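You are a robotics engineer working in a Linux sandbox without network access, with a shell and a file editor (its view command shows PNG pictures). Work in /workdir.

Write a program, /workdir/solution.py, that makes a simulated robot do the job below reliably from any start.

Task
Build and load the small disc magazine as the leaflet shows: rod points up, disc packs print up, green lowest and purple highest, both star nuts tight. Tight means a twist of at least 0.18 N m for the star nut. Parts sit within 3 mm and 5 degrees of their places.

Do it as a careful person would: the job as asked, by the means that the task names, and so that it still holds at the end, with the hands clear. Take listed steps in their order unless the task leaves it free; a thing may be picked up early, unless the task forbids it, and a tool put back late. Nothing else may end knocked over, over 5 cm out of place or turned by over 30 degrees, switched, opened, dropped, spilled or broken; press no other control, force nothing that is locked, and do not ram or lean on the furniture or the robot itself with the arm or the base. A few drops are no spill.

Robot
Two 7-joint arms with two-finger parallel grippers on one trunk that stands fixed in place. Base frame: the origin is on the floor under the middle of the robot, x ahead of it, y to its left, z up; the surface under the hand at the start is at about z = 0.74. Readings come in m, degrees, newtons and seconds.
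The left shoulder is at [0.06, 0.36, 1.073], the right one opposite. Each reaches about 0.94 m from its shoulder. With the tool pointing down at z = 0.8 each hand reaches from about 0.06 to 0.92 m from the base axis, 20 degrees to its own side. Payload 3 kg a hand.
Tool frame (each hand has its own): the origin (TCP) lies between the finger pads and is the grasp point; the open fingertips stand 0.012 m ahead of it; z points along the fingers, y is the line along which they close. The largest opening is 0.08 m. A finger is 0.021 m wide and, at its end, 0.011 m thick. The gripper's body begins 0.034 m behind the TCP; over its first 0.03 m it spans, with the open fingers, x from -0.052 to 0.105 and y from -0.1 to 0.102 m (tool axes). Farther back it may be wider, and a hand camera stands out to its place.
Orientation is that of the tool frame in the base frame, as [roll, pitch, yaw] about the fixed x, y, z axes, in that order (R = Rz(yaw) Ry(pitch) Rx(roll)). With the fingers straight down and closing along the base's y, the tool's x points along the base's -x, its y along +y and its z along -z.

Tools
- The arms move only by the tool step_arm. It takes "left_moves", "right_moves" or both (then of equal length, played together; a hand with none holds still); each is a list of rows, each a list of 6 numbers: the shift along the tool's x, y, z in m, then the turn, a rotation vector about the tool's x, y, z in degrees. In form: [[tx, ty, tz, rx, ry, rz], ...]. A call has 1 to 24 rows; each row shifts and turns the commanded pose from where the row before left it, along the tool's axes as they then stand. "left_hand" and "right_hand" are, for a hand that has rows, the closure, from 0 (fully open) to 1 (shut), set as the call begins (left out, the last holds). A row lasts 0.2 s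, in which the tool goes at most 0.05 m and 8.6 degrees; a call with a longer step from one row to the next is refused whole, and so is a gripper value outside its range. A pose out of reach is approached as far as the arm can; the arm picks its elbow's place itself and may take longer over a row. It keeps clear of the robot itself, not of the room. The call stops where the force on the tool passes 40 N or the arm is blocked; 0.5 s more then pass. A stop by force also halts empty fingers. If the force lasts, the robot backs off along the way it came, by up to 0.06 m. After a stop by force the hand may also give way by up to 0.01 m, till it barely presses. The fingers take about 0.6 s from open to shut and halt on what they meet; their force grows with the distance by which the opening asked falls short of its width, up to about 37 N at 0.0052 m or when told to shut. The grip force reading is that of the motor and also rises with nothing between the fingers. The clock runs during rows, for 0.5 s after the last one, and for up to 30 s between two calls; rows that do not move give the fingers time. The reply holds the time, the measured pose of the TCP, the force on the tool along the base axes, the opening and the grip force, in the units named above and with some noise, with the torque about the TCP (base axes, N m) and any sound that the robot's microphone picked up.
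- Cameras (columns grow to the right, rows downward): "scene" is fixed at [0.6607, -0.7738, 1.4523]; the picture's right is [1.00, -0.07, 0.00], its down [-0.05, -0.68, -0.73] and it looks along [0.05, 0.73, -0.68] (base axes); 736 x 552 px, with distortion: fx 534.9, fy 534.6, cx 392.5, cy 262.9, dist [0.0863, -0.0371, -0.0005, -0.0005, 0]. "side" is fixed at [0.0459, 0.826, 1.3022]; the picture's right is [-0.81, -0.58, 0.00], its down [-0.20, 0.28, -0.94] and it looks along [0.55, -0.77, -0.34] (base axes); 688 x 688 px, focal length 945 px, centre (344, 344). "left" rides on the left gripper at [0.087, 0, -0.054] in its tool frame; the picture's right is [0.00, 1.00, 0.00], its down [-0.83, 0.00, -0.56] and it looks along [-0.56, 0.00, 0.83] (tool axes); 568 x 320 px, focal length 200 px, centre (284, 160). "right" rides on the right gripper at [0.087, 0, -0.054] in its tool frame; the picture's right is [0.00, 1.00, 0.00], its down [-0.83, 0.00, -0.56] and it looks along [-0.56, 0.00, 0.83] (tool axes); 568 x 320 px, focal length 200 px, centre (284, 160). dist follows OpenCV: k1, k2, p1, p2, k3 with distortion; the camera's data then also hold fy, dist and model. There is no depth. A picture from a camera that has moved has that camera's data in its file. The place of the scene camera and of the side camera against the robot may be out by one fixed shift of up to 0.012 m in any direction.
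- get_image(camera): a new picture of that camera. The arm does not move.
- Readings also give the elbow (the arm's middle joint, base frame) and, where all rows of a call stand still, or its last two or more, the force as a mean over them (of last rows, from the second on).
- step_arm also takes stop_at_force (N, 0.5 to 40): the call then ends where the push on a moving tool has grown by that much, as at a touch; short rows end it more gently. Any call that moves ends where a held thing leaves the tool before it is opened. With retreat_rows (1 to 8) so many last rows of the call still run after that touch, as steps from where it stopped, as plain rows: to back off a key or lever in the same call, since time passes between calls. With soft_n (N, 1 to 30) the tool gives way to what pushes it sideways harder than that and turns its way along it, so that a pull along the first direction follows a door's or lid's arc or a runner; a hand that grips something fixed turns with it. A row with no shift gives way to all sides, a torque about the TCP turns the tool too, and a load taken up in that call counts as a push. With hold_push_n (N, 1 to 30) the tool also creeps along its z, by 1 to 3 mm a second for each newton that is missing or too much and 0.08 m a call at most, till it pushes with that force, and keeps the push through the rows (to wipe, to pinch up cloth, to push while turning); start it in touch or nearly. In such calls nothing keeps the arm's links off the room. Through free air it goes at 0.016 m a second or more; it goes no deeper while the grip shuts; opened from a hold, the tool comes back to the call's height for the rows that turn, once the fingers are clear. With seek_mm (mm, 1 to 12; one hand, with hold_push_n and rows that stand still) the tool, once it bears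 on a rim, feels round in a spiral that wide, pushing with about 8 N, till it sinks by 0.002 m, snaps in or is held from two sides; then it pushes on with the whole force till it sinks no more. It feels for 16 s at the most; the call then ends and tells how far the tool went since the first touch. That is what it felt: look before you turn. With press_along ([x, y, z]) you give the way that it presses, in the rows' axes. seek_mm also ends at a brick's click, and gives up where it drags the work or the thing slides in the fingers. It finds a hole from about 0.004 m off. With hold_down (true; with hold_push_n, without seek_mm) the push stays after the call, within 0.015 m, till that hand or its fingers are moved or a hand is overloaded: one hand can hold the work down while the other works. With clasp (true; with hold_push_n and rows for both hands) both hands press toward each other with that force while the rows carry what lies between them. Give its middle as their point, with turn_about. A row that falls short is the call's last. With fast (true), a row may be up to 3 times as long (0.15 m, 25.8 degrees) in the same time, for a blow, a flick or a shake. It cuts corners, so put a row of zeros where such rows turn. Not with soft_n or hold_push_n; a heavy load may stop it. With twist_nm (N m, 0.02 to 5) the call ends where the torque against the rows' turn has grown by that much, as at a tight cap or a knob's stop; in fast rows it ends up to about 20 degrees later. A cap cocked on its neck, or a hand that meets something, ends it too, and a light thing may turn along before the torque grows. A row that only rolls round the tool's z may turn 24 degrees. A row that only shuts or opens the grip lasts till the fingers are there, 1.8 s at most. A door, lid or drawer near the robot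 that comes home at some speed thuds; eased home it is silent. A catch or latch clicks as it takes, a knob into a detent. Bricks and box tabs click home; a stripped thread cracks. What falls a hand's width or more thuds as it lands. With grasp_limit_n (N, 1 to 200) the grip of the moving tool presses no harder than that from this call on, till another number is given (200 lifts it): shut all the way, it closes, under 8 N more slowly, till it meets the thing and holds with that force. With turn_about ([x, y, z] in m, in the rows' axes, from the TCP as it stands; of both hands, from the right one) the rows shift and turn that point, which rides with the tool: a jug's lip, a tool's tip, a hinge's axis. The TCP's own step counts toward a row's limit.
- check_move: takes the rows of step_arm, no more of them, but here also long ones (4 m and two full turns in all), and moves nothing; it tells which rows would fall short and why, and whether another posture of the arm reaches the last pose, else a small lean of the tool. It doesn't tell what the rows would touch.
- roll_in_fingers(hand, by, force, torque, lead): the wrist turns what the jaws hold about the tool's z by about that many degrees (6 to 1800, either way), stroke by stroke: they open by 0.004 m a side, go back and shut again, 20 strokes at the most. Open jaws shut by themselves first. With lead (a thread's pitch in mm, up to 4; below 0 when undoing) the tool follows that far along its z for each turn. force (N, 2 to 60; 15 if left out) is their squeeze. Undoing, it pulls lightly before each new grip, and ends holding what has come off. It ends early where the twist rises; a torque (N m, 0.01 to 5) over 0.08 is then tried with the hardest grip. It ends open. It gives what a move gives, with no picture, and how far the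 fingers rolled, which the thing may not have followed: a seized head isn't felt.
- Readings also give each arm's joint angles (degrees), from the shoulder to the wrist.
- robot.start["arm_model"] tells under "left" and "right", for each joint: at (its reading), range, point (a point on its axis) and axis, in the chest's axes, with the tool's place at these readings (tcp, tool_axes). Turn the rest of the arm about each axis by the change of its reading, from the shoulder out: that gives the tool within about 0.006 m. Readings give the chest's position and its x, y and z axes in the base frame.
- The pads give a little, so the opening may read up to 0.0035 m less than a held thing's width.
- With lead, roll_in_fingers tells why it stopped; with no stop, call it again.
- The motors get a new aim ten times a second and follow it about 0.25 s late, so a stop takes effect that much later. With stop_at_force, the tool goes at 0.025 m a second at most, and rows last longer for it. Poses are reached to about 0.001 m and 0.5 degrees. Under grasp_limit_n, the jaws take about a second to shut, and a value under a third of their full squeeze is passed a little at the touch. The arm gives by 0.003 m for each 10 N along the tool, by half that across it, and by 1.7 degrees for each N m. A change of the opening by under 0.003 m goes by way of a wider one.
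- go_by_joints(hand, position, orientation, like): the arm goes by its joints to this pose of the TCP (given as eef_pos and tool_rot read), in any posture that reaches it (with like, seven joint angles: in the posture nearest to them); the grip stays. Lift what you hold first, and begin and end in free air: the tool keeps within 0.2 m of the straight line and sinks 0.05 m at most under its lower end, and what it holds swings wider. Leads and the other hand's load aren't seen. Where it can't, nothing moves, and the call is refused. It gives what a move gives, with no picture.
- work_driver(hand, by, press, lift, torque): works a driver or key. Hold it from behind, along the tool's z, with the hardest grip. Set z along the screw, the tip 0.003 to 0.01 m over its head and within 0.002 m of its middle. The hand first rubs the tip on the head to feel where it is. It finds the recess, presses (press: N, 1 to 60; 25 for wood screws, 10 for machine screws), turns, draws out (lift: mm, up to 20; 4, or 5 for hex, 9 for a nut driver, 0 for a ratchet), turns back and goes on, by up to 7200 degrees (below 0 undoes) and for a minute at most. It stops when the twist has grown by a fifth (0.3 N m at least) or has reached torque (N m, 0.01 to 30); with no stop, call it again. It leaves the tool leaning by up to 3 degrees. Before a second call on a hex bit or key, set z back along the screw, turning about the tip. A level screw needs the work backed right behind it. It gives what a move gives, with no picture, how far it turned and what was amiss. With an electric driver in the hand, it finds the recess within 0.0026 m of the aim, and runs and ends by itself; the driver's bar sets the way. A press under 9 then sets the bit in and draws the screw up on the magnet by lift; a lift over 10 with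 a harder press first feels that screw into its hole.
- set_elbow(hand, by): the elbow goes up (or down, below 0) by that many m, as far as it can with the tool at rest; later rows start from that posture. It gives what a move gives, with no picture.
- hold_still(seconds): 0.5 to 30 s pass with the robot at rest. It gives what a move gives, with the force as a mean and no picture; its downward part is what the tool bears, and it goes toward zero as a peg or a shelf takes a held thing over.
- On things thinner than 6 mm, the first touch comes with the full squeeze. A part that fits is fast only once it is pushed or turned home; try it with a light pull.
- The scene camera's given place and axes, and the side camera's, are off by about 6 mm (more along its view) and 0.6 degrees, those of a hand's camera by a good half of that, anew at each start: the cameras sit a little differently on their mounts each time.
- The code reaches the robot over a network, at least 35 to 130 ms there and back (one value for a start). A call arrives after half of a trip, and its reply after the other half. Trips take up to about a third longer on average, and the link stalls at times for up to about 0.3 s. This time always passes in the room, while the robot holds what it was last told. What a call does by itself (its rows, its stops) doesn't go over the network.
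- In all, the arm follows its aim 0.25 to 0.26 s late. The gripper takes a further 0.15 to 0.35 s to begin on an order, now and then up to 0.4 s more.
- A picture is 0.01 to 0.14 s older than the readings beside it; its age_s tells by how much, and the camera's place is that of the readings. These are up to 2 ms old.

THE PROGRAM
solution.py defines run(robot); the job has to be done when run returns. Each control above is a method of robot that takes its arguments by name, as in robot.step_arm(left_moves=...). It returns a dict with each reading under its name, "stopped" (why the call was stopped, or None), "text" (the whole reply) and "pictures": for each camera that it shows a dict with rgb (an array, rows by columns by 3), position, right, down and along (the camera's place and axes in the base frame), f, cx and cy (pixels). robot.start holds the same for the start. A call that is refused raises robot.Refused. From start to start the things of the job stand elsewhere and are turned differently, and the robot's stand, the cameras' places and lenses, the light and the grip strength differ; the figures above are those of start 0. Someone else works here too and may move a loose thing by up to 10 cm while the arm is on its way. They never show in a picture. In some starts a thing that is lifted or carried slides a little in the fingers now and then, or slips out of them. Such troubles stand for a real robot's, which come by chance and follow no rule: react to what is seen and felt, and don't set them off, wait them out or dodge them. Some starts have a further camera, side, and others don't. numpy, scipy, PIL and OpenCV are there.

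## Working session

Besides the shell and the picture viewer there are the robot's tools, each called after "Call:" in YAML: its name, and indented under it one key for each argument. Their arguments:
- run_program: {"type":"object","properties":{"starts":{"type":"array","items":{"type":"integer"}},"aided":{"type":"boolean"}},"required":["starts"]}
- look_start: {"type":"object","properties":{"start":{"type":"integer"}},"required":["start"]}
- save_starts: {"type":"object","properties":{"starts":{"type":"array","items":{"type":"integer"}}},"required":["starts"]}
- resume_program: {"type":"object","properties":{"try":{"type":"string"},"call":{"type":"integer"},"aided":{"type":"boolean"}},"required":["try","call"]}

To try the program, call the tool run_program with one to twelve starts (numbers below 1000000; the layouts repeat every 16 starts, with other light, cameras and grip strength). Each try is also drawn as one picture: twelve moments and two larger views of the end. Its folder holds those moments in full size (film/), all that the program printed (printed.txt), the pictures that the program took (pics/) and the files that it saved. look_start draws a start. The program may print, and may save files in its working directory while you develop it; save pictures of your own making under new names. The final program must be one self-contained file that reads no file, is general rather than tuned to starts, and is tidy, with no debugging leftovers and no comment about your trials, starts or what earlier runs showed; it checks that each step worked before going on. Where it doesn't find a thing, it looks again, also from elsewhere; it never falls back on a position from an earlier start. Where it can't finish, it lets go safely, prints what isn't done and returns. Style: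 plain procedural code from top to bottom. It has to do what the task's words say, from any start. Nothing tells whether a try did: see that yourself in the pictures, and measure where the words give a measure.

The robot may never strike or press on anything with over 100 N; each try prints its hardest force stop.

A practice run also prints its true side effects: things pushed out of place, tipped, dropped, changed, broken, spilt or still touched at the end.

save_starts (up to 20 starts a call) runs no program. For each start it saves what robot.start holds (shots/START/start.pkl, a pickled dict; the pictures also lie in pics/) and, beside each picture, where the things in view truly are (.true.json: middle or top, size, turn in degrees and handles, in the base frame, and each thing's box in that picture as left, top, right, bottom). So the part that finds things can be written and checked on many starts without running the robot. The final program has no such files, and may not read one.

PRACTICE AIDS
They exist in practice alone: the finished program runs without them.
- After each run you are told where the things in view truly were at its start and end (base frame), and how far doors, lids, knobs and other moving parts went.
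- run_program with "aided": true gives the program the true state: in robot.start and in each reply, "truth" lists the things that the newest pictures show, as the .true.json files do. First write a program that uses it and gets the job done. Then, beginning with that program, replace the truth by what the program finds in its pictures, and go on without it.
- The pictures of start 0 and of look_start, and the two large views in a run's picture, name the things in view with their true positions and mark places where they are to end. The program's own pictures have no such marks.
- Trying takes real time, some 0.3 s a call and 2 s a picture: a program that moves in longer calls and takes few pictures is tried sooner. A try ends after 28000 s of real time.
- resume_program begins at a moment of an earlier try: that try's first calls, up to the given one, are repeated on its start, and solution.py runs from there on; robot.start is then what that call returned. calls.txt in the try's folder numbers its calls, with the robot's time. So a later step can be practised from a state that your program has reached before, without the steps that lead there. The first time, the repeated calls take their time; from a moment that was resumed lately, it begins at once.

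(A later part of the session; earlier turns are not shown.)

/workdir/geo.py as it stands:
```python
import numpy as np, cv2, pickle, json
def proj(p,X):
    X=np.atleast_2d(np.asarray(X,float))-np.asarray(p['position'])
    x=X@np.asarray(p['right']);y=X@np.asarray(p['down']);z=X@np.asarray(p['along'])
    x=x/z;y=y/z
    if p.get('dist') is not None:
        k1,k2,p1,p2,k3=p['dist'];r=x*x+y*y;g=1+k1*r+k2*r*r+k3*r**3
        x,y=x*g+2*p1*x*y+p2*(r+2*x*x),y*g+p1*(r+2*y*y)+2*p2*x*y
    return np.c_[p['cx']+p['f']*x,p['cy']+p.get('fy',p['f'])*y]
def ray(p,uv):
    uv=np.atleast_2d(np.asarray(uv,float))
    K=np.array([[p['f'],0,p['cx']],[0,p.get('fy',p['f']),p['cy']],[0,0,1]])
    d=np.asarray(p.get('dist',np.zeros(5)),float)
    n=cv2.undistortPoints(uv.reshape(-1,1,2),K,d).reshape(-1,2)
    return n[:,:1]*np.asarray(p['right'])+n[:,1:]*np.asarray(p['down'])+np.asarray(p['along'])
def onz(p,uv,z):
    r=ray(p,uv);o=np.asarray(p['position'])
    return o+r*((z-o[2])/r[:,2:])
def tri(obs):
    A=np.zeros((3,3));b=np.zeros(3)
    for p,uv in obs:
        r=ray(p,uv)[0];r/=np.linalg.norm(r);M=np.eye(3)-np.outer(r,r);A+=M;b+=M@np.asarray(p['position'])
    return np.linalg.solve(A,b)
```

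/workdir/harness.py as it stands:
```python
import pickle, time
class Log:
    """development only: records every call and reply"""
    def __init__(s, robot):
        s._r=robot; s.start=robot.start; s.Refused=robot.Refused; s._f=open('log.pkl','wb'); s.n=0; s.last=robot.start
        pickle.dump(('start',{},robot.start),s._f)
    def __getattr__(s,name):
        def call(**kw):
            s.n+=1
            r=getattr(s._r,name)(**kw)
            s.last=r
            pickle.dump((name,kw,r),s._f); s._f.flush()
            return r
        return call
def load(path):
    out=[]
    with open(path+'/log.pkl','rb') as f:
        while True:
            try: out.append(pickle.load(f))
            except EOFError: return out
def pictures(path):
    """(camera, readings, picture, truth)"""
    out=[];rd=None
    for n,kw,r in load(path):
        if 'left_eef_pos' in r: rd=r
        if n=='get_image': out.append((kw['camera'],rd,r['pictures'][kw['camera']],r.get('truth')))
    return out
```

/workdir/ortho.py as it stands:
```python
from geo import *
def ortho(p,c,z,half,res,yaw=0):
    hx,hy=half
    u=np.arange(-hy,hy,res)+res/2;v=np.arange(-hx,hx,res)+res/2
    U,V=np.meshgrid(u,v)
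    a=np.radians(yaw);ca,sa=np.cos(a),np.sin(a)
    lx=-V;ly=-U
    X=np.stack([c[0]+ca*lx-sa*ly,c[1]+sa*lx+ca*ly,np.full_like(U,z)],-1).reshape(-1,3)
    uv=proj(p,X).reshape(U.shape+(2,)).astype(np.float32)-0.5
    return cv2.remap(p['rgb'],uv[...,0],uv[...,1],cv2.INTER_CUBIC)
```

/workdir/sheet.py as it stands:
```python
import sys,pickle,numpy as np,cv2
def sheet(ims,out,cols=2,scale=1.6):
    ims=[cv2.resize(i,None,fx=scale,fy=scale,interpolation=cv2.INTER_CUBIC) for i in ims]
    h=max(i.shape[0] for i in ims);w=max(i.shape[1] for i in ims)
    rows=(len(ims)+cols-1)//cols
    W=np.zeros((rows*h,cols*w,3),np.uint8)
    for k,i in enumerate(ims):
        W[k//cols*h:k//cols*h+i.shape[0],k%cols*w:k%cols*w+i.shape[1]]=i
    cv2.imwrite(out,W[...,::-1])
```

Call:
run_program:
  starts: [0,1,2,3,4,5,6,7]
  aided: true

```text
start 0: the program ran to its end; ended at 9 s after 9 calls; force stops 0; side effects: none; picture: runs/012_start0/film.png
truly, at the start (base frame, m): lift cylinder middle [0.653, 0.13, 0.764], turned 120.0 degrees; lift plate middle [0.643, 0.06, 0.747], turned -76.0 degrees; guide rod middle [0.795, 0.247, 0.801], turned -53.0 degrees; guide rod middle [0.822, 0.21, 0.801], turned -53.0 degrees; guide rod middle [0.85, 0.173, 0.801], turned -53.0 degrees; guide rod middle [0.878, 0.137, 0.801], turned -53.0 degrees; fine disc pack middle [0.66, -0.192, 0.747], turned -25.0 degrees; medium disc pack middle [0.787, -0.256, 0.747], turned -148.0 degrees; coarse disc pack middle [0.693, -0.297, 0.747], turned -18.0 degrees; ring plate middle [0.756, -0.41, 0.745], turned 160.0 degrees; star nut middle [0.747, -0.152, 0.749], turned -12.0 degrees; star nut middle [0.867, -0.063, 0.749], turned -118.0 degrees; rod block middle [0.836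, 0.192, 0.754], turned -53.0 degrees
truly, at the end (base frame, m): lift cylinder middle [0.653, 0.13, 0.764], turned 120.0 degrees; lift plate middle [0.643, 0.06, 0.747], turned -76.0 degrees; guide rod middle [0.795, 0.247, 0.801], turned -53.0 degrees; guide rod middle [0.822, 0.21, 0.801], turned -53.0 degrees; guide rod middle [0.85, 0.173, 0.801], turned -53.0 degrees; guide rod middle [0.878, 0.137, 0.801], turned -53.0 degrees; fine disc pack middle [0.66, -0.192, 0.747], turned -25.0 degrees; medium disc pack middle [0.787, -0.256, 0.747], turned -148.0 degrees; coarse disc pack middle [0.693, -0.297, 0.747], turned -18.0 degrees; ring plate middle [0.756, -0.41, 0.745], turned 160.0 degrees; star nut middle [0.747, -0.152, 0.749], turned -12.0 degrees; star nut middle [0.867, -0.063, 0.749], turned -118.0 degrees; rod block middle [0.836, 0.192, 0.754], turned -53.0 degrees
left True [-0.0008 -0.0015  0.0002 -0.1     0.      0.2   ] 2.9
right True [ 0.0021  0.     -0.0017 -0.1    -0.1    -0.2   ] 5.3
right True [-1.6e-03 -1.0e-04  3.6e-03  3.0e-01  0.0e+00 -0.0e+00] 8.3
left True [ 1.e-03  2.e-04 -1.e-04  0.e+00  0.e+00 -3.e-01] 10.9

start 1: the program ran to its end; ended at 10 s after 9 calls; force stops 0; side effects: none; picture: runs/012_start1/film.png
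truly, at the start (base frame, m): lift cylinder middle [0.836, 0.159, 0.764], turned 126.0 degrees; lift plate middle [0.899, 0.305, 0.747], turned -134.0 degrees; guide rod middle [0.784, 0.485, 0.801], turned -88.0 degrees; guide rod middle [0.786, 0.439, 0.801], turned -88.0 degrees; guide rod middle [0.788, 0.393, 0.801], turned -88.0 degrees; guide rod middle [0.79, 0.347, 0.801], turned -88.0 degrees; fine disc pack middle [0.68, -0.105, 0.747], turned -168.0 degrees; medium disc pack middle [0.615, 0.209, 0.747], turned 50.0 degrees; coarse disc pack middle [0.665, 0.026, 0.747], turned -57.0 degrees; ring plate middle [0.819, -0.057, 0.745], turned 86.0 degrees; star nut middle [0.893, 0.152, 0.749], turned 23.0 degrees; star nut middle [0.661, 0.121, 0.749], turned 128.0 degrees
truly, at the end (base frame, m): lift cylinder middle [0.836, 0.159, 0.764], turned 126.0 degrees; lift plate middle [0.899, 0.305, 0.747], turned -134.0 degrees; guide rod middle [0.784, 0.485, 0.801], turned -88.0 degrees; guide rod middle [0.786, 0.439, 0.801], turned -88.0 degrees; guide rod middle [0.788, 0.393, 0.801], turned -88.0 degrees; guide rod middle [0.79, 0.347, 0.801], turned -88.0 degrees; fine disc pack middle [0.68, -0.105, 0.747], turned -168.0 degrees; medium disc pack middle [0.615, 0.209, 0.747], turned 50.0 degrees; coarse disc pack middle [0.665, 0.026, 0.747], turned -57.0 degrees; ring plate middle [0.819, -0.057, 0.745], turned 86.0 degrees; star nut middle [0.893, 0.152, 0.749], turned 23.0 degrees; star nut middle [0.661, 0.121, 0.749], turned 128.0 degrees; worn disc middle [0.72, -0.65, 0.754], turned -50.0 degrees; rod block middle [0.787, 0.416, 0.754], turned -88.0 degrees; new disc middle [0.75, -0.84, 0.848], turned -90.0 degrees; leaflet middle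 [1.076, 0.144, 0.873], turned -82.0 degrees
left True [ 0.0007  0.0015 -0.0009  0.1     0.1     0.1   ] 2.4
right True [-0.0008  0.0014  0.     -0.1     0.      0.2   ] 4.6
right True [ 0.0007 -0.0015  0.0003 -0.1    -0.1     0.2   ] 7.7
left True [-7.0e-04 -3.1e-03  1.0e-04  0.0e+00  0.0e+00 -2.0e-01] 10.4

start 2: the program ran to its end; ended at 10 s after 9 calls; force stops 0; side effects: none; picture: runs/012_start2/film.png
truly, at the start (base frame, m): lift cylinder middle [0.564, 0.291, 0.764], turned 27.0 degrees; lift plate middle [0.689, 0.35, 0.747], turned 100.0 degrees; guide rod middle [0.797, 0.382, 0.801], turned -84.0 degrees; guide rod middle [0.802, 0.336, 0.801], turned -84.0 degrees; guide rod middle [0.806, 0.29, 0.801], turned -84.0 degrees; guide rod middle [0.811, 0.244, 0.801], turned -84.0 degrees; fine disc pack middle [0.667, -0.045, 0.747], turned -142.0 degrees; medium disc pack middle [0.644, 0.115, 0.747], turned -62.0 degrees; coarse disc pack middle [0.861, -0.24, 0.747], turned -141.0 degrees; ring plate middle [0.657, -0.346, 0.745], turned -109.0 degrees; star nut middle [0.716, 0.248, 0.749], turned 51.0 degrees; star nut middle [0.603, 0.044, 0.749], turned 131.0 degrees; rod block middle [0.804, 0.313, 0.754], turned -84.0 degrees
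truly, at the end (base frame, m): lift cylinder middle [0.564, 0.291, 0.764], turned 27.0 degrees; lift plate middle [0.689, 0.35, 0.747], turned 100.0 degrees; guide rod middle [0.797, 0.382, 0.801], turned -84.0 degrees; guide rod middle [0.802, 0.336, 0.801], turned -84.0 degrees; guide rod middle [0.806, 0.29, 0.801], turned -84.0 degrees; guide rod middle [0.811, 0.244, 0.801], turned -84.0 degrees; fine disc pack middle [0.667, -0.045, 0.747], turned -142.0 degrees; medium disc pack middle [0.644, 0.115, 0.747], turned -62.0 degrees; coarse disc pack middle [0.861, -0.24, 0.747], turned -141.0 degrees; ring plate middle [0.657, -0.346, 0.745], turned -109.0 degrees; star nut middle [0.716, 0.248, 0.749], turned 51.0 degrees; star nut middle [0.603, 0.044, 0.749], turned 131.0 degrees; rod block middle [0.804, 0.313, 0.754], turned -84.0 degrees; leaflet middle [1.019, 0.113, 0.873], turned -81.0 degrees; worn disc middle [0.72, -0.75, 0.754], turned -50.0 degrees
left True [ 0.002   0.0016  0.0003 -0.1    -0.1    -0.2   ] 2.5
right True [ 0.0009  0.0005 -0.0013  0.1     0.1     0.1   ] 4.8
right True [-0.0005 -0.0009  0.0008 -0.1     0.      0.2   ] 8.0
left True [-0.0009 -0.0042 -0.001   0.     -0.1     0.    ] 11.1

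start 3: the program ran to its end; ended at 9 s after 9 calls; force stops 0; side effects: none; picture: runs/012_start3/film.png
truly, at the start (base frame, m): lift cylinder middle [0.666, 0.201, 0.764], turned -70.0 degrees; lift plate middle [0.615, -0.084, 0.747], turned 40.0 degrees; guide rod middle [0.78, 0.278, 0.801], turned -64.0 degrees; guide rod middle [0.8, 0.236, 0.801], turned -64.0 degrees; guide rod middle [0.82, 0.195, 0.801], turned -64.0 degrees; guide rod middle [0.84, 0.153, 0.801], turned -64.0 degrees; fine disc pack middle [0.628, -0.198, 0.747], turned -172.0 degrees; medium disc pack middle [0.735, -0.328, 0.747], turned -122.0 degrees; coarse disc pack middle [0.849, -0.463, 0.747], turned 134.0 degrees; ring plate middle [0.864, -0.126, 0.745], turned -2.0 degrees; star nut middle [0.772, -0.235, 0.749], turned 44.0 degrees; star nut middle [0.59, -0.396, 0.749], turned -123.0 degrees; rod block middle [0.81, 0.215, 0.754], turned -64.0 degrees
truly, at the end (base frame, m): lift cylinder middle [0.666, 0.201, 0.764], turned -70.0 degrees; lift plate middle [0.615, -0.084, 0.747], turned 40.0 degrees; guide rod middle [0.78, 0.278, 0.801], turned -64.0 degrees; guide rod middle [0.8, 0.236, 0.801], turned -64.0 degrees; guide rod middle [0.82, 0.195, 0.801], turned -64.0 degrees; guide rod middle [0.84, 0.153, 0.801], turned -64.0 degrees; fine disc pack middle [0.628, -0.198, 0.747], turned -172.0 degrees; medium disc pack middle [0.735, -0.328, 0.747], turned -122.0 degrees; coarse disc pack middle [0.849, -0.463, 0.747], turned 134.0 degrees; ring plate middle [0.864, -0.126, 0.745], turned -2.0 degrees; star nut middle [0.772, -0.235, 0.749], turned 44.0 degrees; star nut middle [0.59, -0.396, 0.749], turned -123.0 degrees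; rod block middle [0.81, 0.215, 0.754], turned -64.0 degrees
left True [ 4.e-04  1.e-04  6.e-04  1.e-01 -2.e-01  0.e+00] 2.7
right True [ 0.     -0.0011 -0.0014 -0.1     0.1    -0.    ] 5.0
right True [ 0.0027  0.0048 -0.0003 -0.2     0.      0.    ] 9.1
left True [-0.001   0.0004 -0.0008 -0.1     0.2     0.1   ] 12.0

start 4: the program ran to its end; ended at 10 s after 9 calls; force stops 0; side effects: none; picture: runs/012_start4/film.png
truly, at the start (base frame, m): lift cylinder middle [0.599, -0.017, 0.764], turned 139.0 degrees; lift plate middle [0.805, 0.005, 0.747], turned 128.0 degrees; guide rod middle [0.702, 0.355, 0.801], turned -82.0 degrees; guide rod middle [0.709, 0.309, 0.801], turned -82.0 degrees; guide rod middle [0.716, 0.264, 0.801], turned -82.0 degrees; guide rod middle [0.722, 0.218, 0.801], turned -82.0 degrees; fine disc pack middle [0.648, -0.104, 0.747], turned 100.0 degrees; medium disc pack middle [0.654, 0.125, 0.747], turned 71.0 degrees; coarse disc pack middle [0.627, -0.232, 0.747], turned -11.0 degrees; ring plate middle [0.806, -0.177, 0.745], turned 101.0 degrees; star nut middle [0.9, 0.094, 0.749], turned 54.0 degrees; star nut middle [0.797, 0.079, 0.749], turned -143.0 degrees; rod block middle [0.712, 0.286, 0.754], turned -82.0 degrees
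truly, at the end (base frame, m): lift cylinder middle [0.599, -0.017, 0.764], turned 139.0 degrees; lift plate middle [0.805, 0.005, 0.747], turned 128.0 degrees; guide rod middle [0.702, 0.355, 0.801], turned -82.0 degrees; guide rod middle [0.709, 0.309, 0.801], turned -82.0 degrees; guide rod middle [0.716, 0.264, 0.801], turned -82.0 degrees; guide rod middle [0.722, 0.218, 0.801], turned -82.0 degrees; fine disc pack middle [0.648, -0.104, 0.747], turned 100.0 degrees; medium disc pack middle [0.654, 0.125, 0.747], turned 71.0 degrees; coarse disc pack middle [0.627, -0.232, 0.747], turned -11.0 degrees; ring plate middle [0.806, -0.177, 0.745], turned 101.0 degrees; star nut middle [0.9, 0.094, 0.749], turned 54.0 degrees; star nut middle [0.797, 0.079, 0.749], turned -143.0 degrees; rod block middle [0.712, 0.286, 0.754], turned -82.0 degrees; worn disc middle [0.72, -0.75, 0.754], turned -50.0 degrees
left True [-0.0008 -0.0012  0.0013 -0.1     0.     -0.2   ] 3.0
right True [-0.0032 -0.0007  0.0021  0.      0.     -0.    ] 5.3
right True [0.0043 0.     0.0006 0.     0.     0.    ] 8.6
left True [ 0.0016  0.0005 -0.0017  0.      0.      0.3   ] 11.3

start 5: the program ran to its end; ended at 10 s after 9 calls; force stops 0; side effects: none; picture: runs/012_start5/film.png
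truly, at the start (base frame, m): lift cylinder middle [0.569, 0.0, 0.764], turned -112.0 degrees; lift plate middle [0.676, 0.235, 0.747], turned 7.0 degrees; guide rod middle [0.885, 0.366, 0.801], turned -120.0 degrees; guide rod middle [0.863, 0.326, 0.801], turned -120.0 degrees; guide rod middle [0.84, 0.287, 0.801], turned -120.0 degrees; guide rod middle [0.817, 0.247, 0.801], turned -120.0 degrees; fine disc pack middle [0.592, -0.268, 0.747], turned 141.0 degrees; medium disc pack middle [0.562, 0.188, 0.747], turned 134.0 degrees; coarse disc pack middle [0.823, -0.063, 0.747], turned 98.0 degrees; ring plate middle [0.652, -0.033, 0.745], turned 103.0 degrees; star nut middle [0.618, 0.111, 0.749], turned -114.0 degrees; star nut middle [0.795, -0.158, 0.749], turned -108.0 degrees; rod block middle [0.851, 0.306, 0.754], turned -120.0 degrees
truly, at the end (base frame, m): lift cylinder middle [0.569, 0.0, 0.764], turned -112.0 degrees; lift plate middle [0.676, 0.235, 0.747], turned 7.0 degrees; guide rod middle [0.885, 0.366, 0.801], turned -120.0 degrees; guide rod middle [0.863, 0.326, 0.801], turned -120.0 degrees; guide rod middle [0.84, 0.287, 0.801], turned -120.0 degrees; guide rod middle [0.817, 0.247, 0.801], turned -120.0 degrees; fine disc pack middle [0.592, -0.268, 0.747], turned 141.0 degrees; medium disc pack middle [0.562, 0.188, 0.747], turned 134.0 degrees; coarse disc pack middle [0.823, -0.063, 0.747], turned 98.0 degrees; ring plate middle [0.652, -0.033, 0.745], turned 103.0 degrees; star nut middle [0.618, 0.111, 0.749], turned -114.0 degrees; star nut middle [0.795, -0.158, 0.749], turned -108.0 degrees; rod block middle [0.851, 0.306, 0.754], turned -120.0 degrees; worn disc middle [0.72, -0.75, 0.754], turned -50.0 degrees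; leaflet middle [1.075, 0.147, 0.873], turned -81.0 degrees
left True [ 0.001   0.0003 -0.0007  0.1     0.     -0.1   ] 2.6
right True [-0.002   0.0011  0.0003  0.     -0.1    -0.    ] 5.1
right True [ 0.0021  0.0001 -0.0003  0.     -0.1    -0.    ] 8.3
left True [-0.0006  0.0032 -0.0027 -0.1     0.      0.    ] 11.3

start 6: the program ran to its end; ended at 9 s after 9 calls; force stops 0; side effects: none; picture: runs/012_start6/film.png
truly, at the start (base frame, m): lift cylinder middle [0.764, 0.231, 0.764], turned 173.0 degrees; lift plate middle [0.717, 0.138, 0.747], turned 137.0 degrees; guide rod middle [0.855, 0.226, 0.801], turned -97.0 degrees; guide rod middle [0.85, 0.18, 0.801], turned -97.0 degrees; guide rod middle [0.845, 0.135, 0.801], turned -97.0 degrees; guide rod middle [0.84, 0.089, 0.801], turned -97.0 degrees; fine disc pack middle [0.738, -0.33, 0.747], turned 120.0 degrees; medium disc pack middle [0.664, -0.306, 0.747], turned -90.0 degrees; coarse disc pack middle [0.722, -0.422, 0.747], turned 60.0 degrees; ring plate middle [0.654, -0.138, 0.745], turned -64.0 degrees; star nut middle [0.811, -0.142, 0.749], turned -73.0 degrees; star nut middle [0.752, -0.166, 0.749], turned 88.0 degrees; rod block middle [0.847, 0.157, 0.754], turned -97.0 degrees
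truly, at the end (base frame, m): lift cylinder middle [0.764, 0.231, 0.764], turned 173.0 degrees; lift plate middle [0.717, 0.138, 0.747], turned 137.0 degrees; guide rod middle [0.855, 0.226, 0.801], turned -97.0 degrees; guide rod middle [0.85, 0.18, 0.801], turned -97.0 degrees; guide rod middle [0.845, 0.135, 0.801], turned -97.0 degrees; guide rod middle [0.84, 0.089, 0.801], turned -97.0 degrees; fine disc pack middle [0.738, -0.33, 0.747], turned 120.0 degrees; medium disc pack middle [0.664, -0.306, 0.747], turned -90.0 degrees; coarse disc pack middle [0.722, -0.422, 0.747], turned 60.0 degrees; ring plate middle [0.654, -0.138, 0.745], turned -64.0 degrees; star nut middle [0.811, -0.142, 0.749], turned -73.0 degrees; star nut middle [0.752, -0.166, 0.749], turned 88.0 degrees; rod block middle [0.847, 0.157, 0.754], turned -97.0 degrees; leaflet middle [1.028, -0.045, 0.873], turned -91.0 degrees
left True [ 1.e-04  2.e-04  2.e-04  0.e+00 -2.e-01  1.e-01] 2.7
right True [ 4.e-04 -1.e-04  0.e+00  1.e-01  0.e+00 -3.e-01] 5.3
right True [ 0.0007 -0.0007  0.0004 -0.2    -0.1     0.1   ] 8.4
left True [-0.0006 -0.0003 -0.0002  0.2     0.2    -0.2   ] 11.3

start 7: the program ran to its end; ended at 11 s after 9 calls; force stops 0; side effects: none; picture: runs/012_start7/film.png
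truly, at the start (base frame, m): lift cylinder middle [0.798, -0.074, 0.764], turned -152.0 degrees; lift plate middle [0.718, 0.069, 0.747], turned -56.0 degrees; guide rod middle [0.84, 0.168, 0.801], turned -97.0 degrees; guide rod middle [0.834, 0.123, 0.801], turned -97.0 degrees; guide rod middle [0.828, 0.077, 0.801], turned -97.0 degrees; guide rod middle [0.822, 0.031, 0.801], turned -97.0 degrees; fine disc pack middle [0.634, -0.084, 0.747], turned 1.0 degrees; medium disc pack middle [0.839, -0.342, 0.747], turned -14.0 degrees; coarse disc pack middle [0.612, -0.314, 0.747], turned 24.0 degrees; ring plate middle [0.671, -0.539, 0.745], turned 139.0 degrees; star nut middle [0.693, -0.346, 0.749], turned 53.0 degrees; star nut middle [0.791, -0.415, 0.749], turned 50.0 degrees; rod block middle [0.831, 0.1, 0.754], turned -97.0 degrees
truly, at the end (base frame, m): lift cylinder middle [0.798, -0.074, 0.764], turned -152.0 degrees; lift plate middle [0.718, 0.069, 0.747], turned -56.0 degrees; guide rod middle [0.84, 0.168, 0.801], turned -97.0 degrees; guide rod middle [0.834, 0.123, 0.801], turned -97.0 degrees; guide rod middle [0.828, 0.077, 0.801], turned -97.0 degrees; guide rod middle [0.822, 0.031, 0.801], turned -97.0 degrees; fine disc pack middle [0.634, -0.084, 0.747], turned 1.0 degrees; medium disc pack middle [0.839, -0.342, 0.747], turned -14.0 degrees; coarse disc pack middle [0.612, -0.314, 0.747], turned 24.0 degrees; ring plate middle [0.671, -0.539, 0.745], turned 139.0 degrees; star nut middle [0.693, -0.346, 0.749], turned 53.0 degrees; star nut middle [0.791, -0.415, 0.749], turned 50.0 degrees; rod block middle [0.831, 0.1, 0.754], turned -97.0 degrees; leaflet middle [1.052, -0.026, 0.873], turned -80.0 degrees
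left True [ 0.0031  0.     -0.002   0.     -0.1    -0.2   ] 3.5
right True [ 0.0007  0.0023  0.0014  0.     -0.3    -0.    ] 6.7
right True [ 0.0002  0.0016 -0.0019  0.      0.1     0.    ] 9.4
left True [ 0.0013 -0.001   0.0024 -0.1    -0.1     0.4   ] 12.6
```

Call:
run_program:
  starts: [8,9,10,11,12,13,14,15]
  aided: true

```text
start 8: the program ran to its end; ended at 9 s after 9 calls; force stops 0; side effects: none; picture: runs/013_start8/film.png
truly, at the start (base frame, m): lift cylinder middle [0.641, 0.148, 0.764], turned -149.0 degrees; lift plate middle [0.594, 0.229, 0.747], turned 129.0 degrees; guide rod middle [0.809, 0.264, 0.801], turned -59.0 degrees; guide rod middle [0.832, 0.225, 0.801], turned -59.0 degrees; guide rod middle [0.856, 0.185, 0.801], turned -59.0 degrees; guide rod middle [0.879, 0.146, 0.801], turned -59.0 degrees; fine disc pack middle [0.655, -0.04, 0.747], turned 138.0 degrees; medium disc pack middle [0.697, -0.312, 0.747], turned -30.0 degrees; coarse disc pack middle [0.887, -0.413, 0.747], turned 2.0 degrees; ring plate middle [0.83, -0.155, 0.745], turned 30.0 degrees; star nut middle [0.685, -0.136, 0.749], turned 36.0 degrees; star nut middle [0.852, 0.063, 0.749], turned -138.0 degrees
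truly, at the end (base frame, m): lift cylinder middle [0.641, 0.148, 0.764], turned -149.0 degrees; lift plate middle [0.594, 0.229, 0.747], turned 129.0 degrees; guide rod middle [0.809, 0.264, 0.801], turned -59.0 degrees; guide rod middle [0.832, 0.225, 0.801], turned -59.0 degrees; guide rod middle [0.856, 0.185, 0.801], turned -59.0 degrees; guide rod middle [0.879, 0.146, 0.801], turned -59.0 degrees; fine disc pack middle [0.655, -0.04, 0.747], turned 138.0 degrees; medium disc pack middle [0.697, -0.312, 0.747], turned -30.0 degrees; coarse disc pack middle [0.887, -0.413, 0.747], turned 2.0 degrees; ring plate middle [0.83, -0.155, 0.745], turned 30.0 degrees; star nut middle [0.685, -0.136, 0.749], turned 36.0 degrees; star nut middle [0.852, 0.063, 0.749], turned -138.0 degrees; rod block middle [0.844, 0.205, 0.754], turned -59.0 degrees
left True [ 0.      0.0002 -0.0005  0.      0.     -0.2   ] 2.2
right True [-0.0006  0.0006  0.0003 -0.2     0.      0.2   ] 4.6
right True [ 0.0003 -0.001   0.0014  0.1     0.2    -0.2   ] 7.6
left True [0.0003 0.     0.     0.     0.     0.3   ] 10.3

start 9: the program ran to its end; ended at 10 s after 9 calls; force stops 0; side effects: none; picture: runs/013_start9/film.png
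truly, at the start (base frame, m): lift cylinder middle [0.693, 0.234, 0.764], turned 72.0 degrees; lift plate middle [0.594, -0.036, 0.747], turned 134.0 degrees; guide rod middle [0.763, 0.144, 0.801], turned -108.0 degrees; guide rod middle [0.749, 0.1, 0.801], turned -108.0 degrees; guide rod middle [0.735, 0.056, 0.801], turned -108.0 degrees; guide rod middle [0.721, 0.013, 0.801], turned -108.0 degrees; fine disc pack middle [0.675, -0.268, 0.747], turned -133.0 degrees; medium disc pack middle [0.801, -0.396, 0.747], turned -76.0 degrees; coarse disc pack middle [0.74, -0.529, 0.747], turned 22.0 degrees; ring plate middle [0.858, -0.166, 0.745], turned 118.0 degrees; star nut middle [0.892, -0.414, 0.749], turned 178.0 degrees; star nut middle [0.589, -0.543, 0.749], turned -34.0 degrees; rod block middle [0.742, 0.078, 0.754], turned -108.0 degrees
truly, at the end (base frame, m): lift cylinder middle [0.693, 0.234, 0.764], turned 72.0 degrees; lift plate middle [0.594, -0.036, 0.747], turned 134.0 degrees; guide rod middle [0.763, 0.144, 0.801], turned -108.0 degrees; guide rod middle [0.749, 0.1, 0.801], turned -108.0 degrees; guide rod middle [0.735, 0.056, 0.801], turned -108.0 degrees; guide rod middle [0.721, 0.013, 0.801], turned -108.0 degrees; fine disc pack middle [0.675, -0.268, 0.747], turned -133.0 degrees; medium disc pack middle [0.801, -0.396, 0.747], turned -76.0 degrees; coarse disc pack middle [0.74, -0.529, 0.747], turned 22.0 degrees; ring plate middle [0.858, -0.166, 0.745], turned 118.0 degrees; star nut middle [0.892, -0.414, 0.749], turned 178.0 degrees; star nut middle [0.589, -0.543, 0.749], turned -34.0 degrees; rod block middle [0.742, 0.078, 0.754], turned -108.0 degrees
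left True [ 0.0021  0.      0.0008  0.1    -0.1     0.    ] 2.6
right True [ 0.0019  0.0004 -0.0001  0.      0.1     0.    ] 4.9
right True [-0.0008 -0.0028 -0.0007  0.      0.1    -0.    ] 7.7
left True [-0.0019  0.0011 -0.0014  0.1    -0.1    -0.    ] 9.9

start 10: the program ran to its end; ended at 9 s after 9 calls; force stops 0; side effects: none; picture: runs/013_start10/film.png
truly, at the start (base frame, m): lift cylinder middle [0.865, 0.229, 0.764], turned -98.0 degrees; lift plate middle [0.663, 0.319, 0.747], turned 59.0 degrees; guide rod middle [0.799, 0.311, 0.801], turned -91.0 degrees; guide rod middle [0.799, 0.265, 0.801], turned -91.0 degrees; guide rod middle [0.798, 0.219, 0.801], turned -91.0 degrees; guide rod middle [0.797, 0.173, 0.801], turned -91.0 degrees; fine disc pack middle [0.773, -0.236, 0.747], turned -36.0 degrees; medium disc pack middle [0.603, 0.1, 0.747], turned 126.0 degrees; coarse disc pack middle [0.598, -0.433, 0.747], turned 131.0 degrees; ring plate middle [0.662, -0.137, 0.745], turned 97.0 degrees; star nut middle [0.633, -0.025, 0.749], turned -115.0 degrees; star nut middle [0.848, -0.241, 0.749], turned -56.0 degrees; rod block middle [0.798, 0.242, 0.754], turned -91.0 degrees
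truly, at the end (base frame, m): lift cylinder middle [0.865, 0.229, 0.764], turned -98.0 degrees; lift plate middle [0.663, 0.319, 0.747], turned 59.0 degrees; guide rod middle [0.799, 0.311, 0.801], turned -91.0 degrees; guide rod middle [0.799, 0.265, 0.801], turned -91.0 degrees; guide rod middle [0.798, 0.219, 0.801], turned -91.0 degrees; guide rod middle [0.797, 0.173, 0.801], turned -91.0 degrees; fine disc pack middle [0.773, -0.236, 0.747], turned -36.0 degrees; medium disc pack middle [0.603, 0.1, 0.747], turned 126.0 degrees; coarse disc pack middle [0.598, -0.433, 0.747], turned 131.0 degrees; ring plate middle [0.662, -0.137, 0.745], turned 97.0 degrees; star nut middle [0.633, -0.025, 0.749], turned -115.0 degrees; star nut middle [0.848, -0.241, 0.749], turned -56.0 degrees; rod block middle [0.798, 0.242, 0.754], turned -91.0 degrees; worn disc middle [0.72, -0.8, 0.754], turned -50.0 degrees
left True [ 0.0019 -0.0011 -0.0012  0.      0.     -0.1   ] 2.4
right True [-0.0001 -0.0006 -0.0007 -0.1     0.1     0.1   ] 4.4
right True [ 0.0002  0.0023  0.0035 -0.1     0.      0.1   ] 7.3
left True [-0.0038  0.0027 -0.0004  0.      0.     -0.1   ] 9.9

start 11: the program ran to its end; ended at 9 s after 9 calls; force stops 0; side effects: none; picture: runs/013_start11/film.png
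truly, at the start (base frame, m): lift cylinder middle [0.638, 0.148, 0.764], turned 107.0 degrees; lift plate middle [0.599, 0.285, 0.747], turned -155.0 degrees; guide rod middle [0.827, 0.272, 0.801], turned -120.0 degrees; guide rod middle [0.804, 0.232, 0.801], turned -120.0 degrees; guide rod middle [0.781, 0.192, 0.801], turned -120.0 degrees; guide rod middle [0.758, 0.152, 0.801], turned -120.0 degrees; fine disc pack middle [0.862, -0.334, 0.747], turned -34.0 degrees; medium disc pack middle [0.753, -0.118, 0.747], turned 8.0 degrees; coarse disc pack middle [0.598, -0.009, 0.747], turned -39.0 degrees; ring plate middle [0.886, -0.111, 0.745], turned 61.0 degrees; star nut middle [0.807, 0.06, 0.749], turned -164.0 degrees; star nut middle [0.88, 0.062, 0.749], turned -149.0 degrees; rod block middle [0.793, 0.212, 0.754], turned -120.0 degrees
truly, at the end (base frame, m): lift cylinder middle [0.638, 0.148, 0.764], turned 107.0 degrees; lift plate middle [0.599, 0.285, 0.747], turned -155.0 degrees; guide rod middle [0.827, 0.272, 0.801], turned -120.0 degrees; guide rod middle [0.804, 0.232, 0.801], turned -120.0 degrees; guide rod middle [0.781, 0.192, 0.801], turned -120.0 degrees; guide rod middle [0.758, 0.152, 0.801], turned -120.0 degrees; fine disc pack middle [0.862, -0.334, 0.747], turned -34.0 degrees; medium disc pack middle [0.753, -0.118, 0.747], turned 8.0 degrees; coarse disc pack middle [0.598, -0.009, 0.747], turned -39.0 degrees; ring plate middle [0.886, -0.111, 0.745], turned 61.0 degrees; star nut middle [0.807, 0.06, 0.749], turned -164.0 degrees; star nut middle [0.88, 0.062, 0.749], turned -149.0 degrees; rod block middle [0.793, 0.212, 0.754], turned -120.0 degrees; worn disc middle [0.72, -0.8, 0.754], turned -50.0 degrees
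left True [ 0.0016 -0.0003 -0.0002 -0.1    -0.1     0.    ] 2.5
right True [ 0.0001  0.0002 -0.0024  0.     -0.1    -0.1   ] 4.7
right True [ 0.0004  0.0019  0.0024  0.     -0.1    -0.1   ] 7.8
left True [-0.0016  0.0001 -0.0002 -0.1    -0.1     0.1   ] 10.6

start 12: the program ran to its end; ended at 9 s after 9 calls; force stops 0; side effects: none; picture: runs/013_start12/film.png
truly, at the start (base frame, m): lift cylinder middle [0.65, 0.045, 0.764], turned -61.0 degrees; lift plate middle [0.833, 0.182, 0.747], turned 163.0 degrees; guide rod middle [0.72, 0.23, 0.801], turned -91.0 degrees; guide rod middle [0.719, 0.184, 0.801], turned -91.0 degrees; guide rod middle [0.718, 0.138, 0.801], turned -91.0 degrees; guide rod middle [0.717, 0.092, 0.801], turned -91.0 degrees; fine disc pack middle [0.607, -0.192, 0.747], turned 1.0 degrees; medium disc pack middle [0.588, 0.12, 0.747], turned 38.0 degrees; coarse disc pack middle [0.726, -0.166, 0.747], turned 168.0 degrees; ring plate middle [0.728, -0.244, 0.745], turned -179.0 degrees; star nut middle [0.706, -0.368, 0.749], turned -19.0 degrees; star nut middle [0.85, -0.229, 0.749], turned -121.0 degrees; rod block middle [0.718, 0.161, 0.754], turned -91.0 degrees
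truly, at the end (base frame, m): lift cylinder middle [0.65, 0.045, 0.764], turned -61.0 degrees; lift plate middle [0.833, 0.182, 0.747], turned 163.0 degrees; guide rod middle [0.72, 0.23, 0.801], turned -91.0 degrees; guide rod middle [0.719, 0.184, 0.801], turned -91.0 degrees; guide rod middle [0.718, 0.138, 0.801], turned -91.0 degrees; guide rod middle [0.717, 0.092, 0.801], turned -91.0 degrees; fine disc pack middle [0.607, -0.192, 0.747], turned 1.0 degrees; medium disc pack middle [0.588, 0.12, 0.747], turned 38.0 degrees; coarse disc pack middle [0.726, -0.166, 0.747], turned 168.0 degrees; ring plate middle [0.728, -0.244, 0.745], turned -179.0 degrees; star nut middle [0.706, -0.368, 0.749], turned -19.0 degrees; star nut middle [0.85, -0.229, 0.749], turned -121.0 degrees; rod block middle [0.718, 0.161, 0.754], turned -91.0 degrees
left True [ 6.e-04 -4.e-04 -1.e-04 -1.e-01  0.e+00 -2.e-01] 2.6
right True [-0.0013  0.0018  0.0014  0.1    -0.1    -0.2   ] 4.9
right True [-0.0003 -0.0019 -0.0021  0.      0.      0.    ] 8.2
left True [ 0.0006  0.0001 -0.0012  0.      0.     -0.1   ] 10.8

start 13: the program ran to its end; ended at 11 s after 9 calls; force stops 0; side effects: none; picture: runs/013_start13/film.png
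truly, at the start (base frame, m): lift cylinder middle [0.776, -0.183, 0.764], turned -20.0 degrees; lift plate middle [0.565, 0.045, 0.747], turned 103.0 degrees; guide rod middle [0.865, 0.274, 0.801], turned -121.0 degrees; guide rod middle [0.841, 0.235, 0.801], turned -121.0 degrees; guide rod middle [0.817, 0.195, 0.801], turned -121.0 degrees; guide rod middle [0.793, 0.156, 0.801], turned -121.0 degrees; fine disc pack middle [0.913, -0.154, 0.747], turned -57.0 degrees; medium disc pack middle [0.667, 0.098, 0.747], turned 18.0 degrees; coarse disc pack middle [0.686, -0.434, 0.747], turned -174.0 degrees; ring plate middle [0.644, -0.151, 0.745], turned -84.0 degrees; star nut middle [0.874, 0.038, 0.749], turned 24.0 degrees; star nut middle [0.815, -0.315, 0.749], turned -172.0 degrees; vane block middle [0.635, 0.94, 0.75], turned -90.0 degrees
truly, at the end (base frame, m): lift cylinder middle [0.776, -0.183, 0.764], turned -20.0 degrees; lift plate middle [0.565, 0.045, 0.747], turned 103.0 degrees; guide rod middle [0.865, 0.274, 0.801], turned -121.0 degrees; guide rod middle [0.841, 0.235, 0.801], turned -121.0 degrees; guide rod middle [0.817, 0.195, 0.801], turned -121.0 degrees; guide rod middle [0.793, 0.156, 0.801], turned -121.0 degrees; fine disc pack middle [0.913, -0.154, 0.747], turned -57.0 degrees; medium disc pack middle [0.667, 0.098, 0.747], turned 18.0 degrees; coarse disc pack middle [0.686, -0.434, 0.747], turned -174.0 degrees; ring plate middle [0.644, -0.151, 0.745], turned -84.0 degrees; star nut middle [0.874, 0.038, 0.749], turned 24.0 degrees; star nut middle [0.815, -0.315, 0.749], turned -172.0 degrees; rod block middle [0.829, 0.215, 0.754], turned -121.0 degrees
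left True [-0.0024  0.0029  0.0011  0.     -0.2     0.2   ] 2.8
right True [-0.0033  0.0007  0.0014  0.      0.1     0.2   ] 5.8
right True [ 0.0018 -0.0003  0.0002 -0.1     0.1     0.2   ] 8.5
left True [ 0.0016 -0.0016 -0.0015  0.      0.1    -0.1   ] 11.3

start 14: the program ran to its end; ended at 10 s after 9 calls; force stops 0; side effects: none; picture: runs/013_start14/film.png
truly, at the start (base frame, m): lift cylinder middle [0.596, 0.069, 0.764], turned 6.0 degrees; lift plate middle [0.585, 0.133, 0.747], turned 172.0 degrees; guide rod middle [0.808, 0.332, 0.801], turned -77.0 degrees; guide rod middle [0.819, 0.287, 0.801], turned -77.0 degrees; guide rod middle [0.829, 0.242, 0.801], turned -77.0 degrees; guide rod middle [0.84, 0.197, 0.801], turned -77.0 degrees; fine disc pack middle [0.608, -0.149, 0.747], turned 88.0 degrees; medium disc pack middle [0.813, 0.032, 0.747], turned -176.0 degrees; coarse disc pack middle [0.622, 0.006, 0.747], turned -89.0 degrees; ring plate middle [0.748, -0.217, 0.745], turned 10.0 degrees; star nut middle [0.624, -0.254, 0.749], turned -120.0 degrees; star nut middle [0.818, -0.099, 0.749], turned -42.0 degrees
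truly, at the end (base frame, m): lift cylinder middle [0.596, 0.069, 0.764], turned 6.0 degrees; lift plate middle [0.585, 0.133, 0.747], turned 172.0 degrees; guide rod middle [0.808, 0.332, 0.801], turned -77.0 degrees; guide rod middle [0.819, 0.287, 0.801], turned -77.0 degrees; guide rod middle [0.829, 0.242, 0.801], turned -77.0 degrees; guide rod middle [0.84, 0.197, 0.801], turned -77.0 degrees; fine disc pack middle [0.608, -0.149, 0.747], turned 88.0 degrees; medium disc pack middle [0.813, 0.032, 0.747], turned -176.0 degrees; coarse disc pack middle [0.622, 0.006, 0.747], turned -89.0 degrees; ring plate middle [0.748, -0.217, 0.745], turned 10.0 degrees; star nut middle [0.624, -0.254, 0.749], turned -120.0 degrees; star nut middle [0.818, -0.099, 0.749], turned -42.0 degrees; rod block middle [0.824, 0.265, 0.754], turned -77.0 degrees; worn disc middle [0.72, -0.8, 0.754], turned -50.0 degrees
left True [ 0.0012 -0.0001 -0.0001  0.      0.     -0.1   ] 2.5
right True [-0.0009  0.0013  0.0009 -0.2     0.1     0.1   ] 5.0
right True [ 0.0019 -0.0013  0.0002  0.2    -0.2     0.2   ] 7.8
left True [-0.0027  0.     -0.0009  0.      0.     -0.1   ] 10.5

start 15: the program ran to its end; ended at 9 s after 9 calls; force stops 0; side effects: none; picture: runs/013_start15/film.png
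truly, at the start (base frame, m): lift cylinder middle [0.942, 0.304, 0.764], turned 125.0 degrees; lift plate middle [0.589, 0.289, 0.747], turned -140.0 degrees; guide rod middle [0.805, 0.376, 0.801], turned -92.0 degrees; guide rod middle [0.803, 0.33, 0.801], turned -92.0 degrees; guide rod middle [0.801, 0.284, 0.801], turned -92.0 degrees; guide rod middle [0.8, 0.238, 0.801], turned -92.0 degrees; fine disc pack middle [0.586, -0.24, 0.747], turned 61.0 degrees; medium disc pack middle [0.932, -0.226, 0.747], turned 172.0 degrees; coarse disc pack middle [0.745, -0.353, 0.747], turned 94.0 degrees; ring plate middle [0.772, -0.159, 0.745], turned -67.0 degrees; star nut middle [0.809, 0.025, 0.749], turned -65.0 degrees; star nut middle [0.606, -0.006, 0.749], turned 163.0 degrees; rod block middle [0.802, 0.307, 0.754], turned -92.0 degrees
truly, at the end (base frame, m): lift cylinder middle [0.942, 0.304, 0.764], turned 125.0 degrees; lift plate middle [0.589, 0.289, 0.747], turned -140.0 degrees; guide rod middle [0.805, 0.376, 0.801], turned -92.0 degrees; guide rod middle [0.803, 0.33, 0.801], turned -92.0 degrees; guide rod middle [0.801, 0.284, 0.801], turned -92.0 degrees; guide rod middle [0.8, 0.238, 0.801], turned -92.0 degrees; fine disc pack middle [0.586, -0.24, 0.747], turned 61.0 degrees; medium disc pack middle [0.932, -0.226, 0.747], turned 172.0 degrees; coarse disc pack middle [0.745, -0.353, 0.747], turned 94.0 degrees; ring plate middle [0.772, -0.159, 0.745], turned -67.0 degrees; star nut middle [0.809, 0.025, 0.749], turned -65.0 degrees; star nut middle [0.606, -0.006, 0.749], turned 163.0 degrees; rod block middle [0.802, 0.307, 0.754], turned -92.0 degrees; worn disc middle [0.72, -0.75, 0.754], turned -50.0 degrees
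left True [-0.0016  0.0017  0.0021  0.1    -0.2    -0.    ] 2.7
right True [ 0.0029  0.0013 -0.001   0.     -0.2     0.1   ] 5.0
right True [-0.0009 -0.004   0.0007  0.      0.     -0.    ] 8.1
left True [ 0.0009 -0.0012 -0.0053  0.     -0.1     0.1   ] 10.9
```

```bash
cd /workdir; cat > data.py <<'EOF'
import harness,glob,json,numpy as np
def survey(s): return harness.pictures(f'runs/0{12 if s<8 else 13}_start{s}')
def truths(s):
    th={}
    for _,_,_,t in survey(s):
        for x in t: th[(x['name'],tuple(x['centre']))]=x
    return list(th.values())
EOF
python - <<'EOF'
from data import *
from ortho import *
from sheet import sheet
ims=[]
for s in (0,2,4,9):
    for k in (0,3,1):
        c,rd,p,t=survey(s)[k]
        ims.append(ortho(p,(.76,-.05),.745,(.28,.6),.002))
sheet(ims,'v/a.png',3,1)
print([t for t in truths(1) if t['name']=='leaflet'],[t for t in truths(6) if t['name']=='leaflet'])
EOF
```

```text
[{'name': 'leaflet', 'centre': [1.076, 0.144, 0.873], 'size': [0.42, 0.193, 0.265], 'yaw': -82.0, 'tilt': 0, 'foot_top_z': [0.74, 1.005]}] [{'name': 'leaflet', 'centre': [1.028, -0.045, 0.873], 'size': [0.42, 0.193, 0.265], 'yaw': -91.0, 'tilt': 0, 'foot_top_z': [0.74, 1.005]}]
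```

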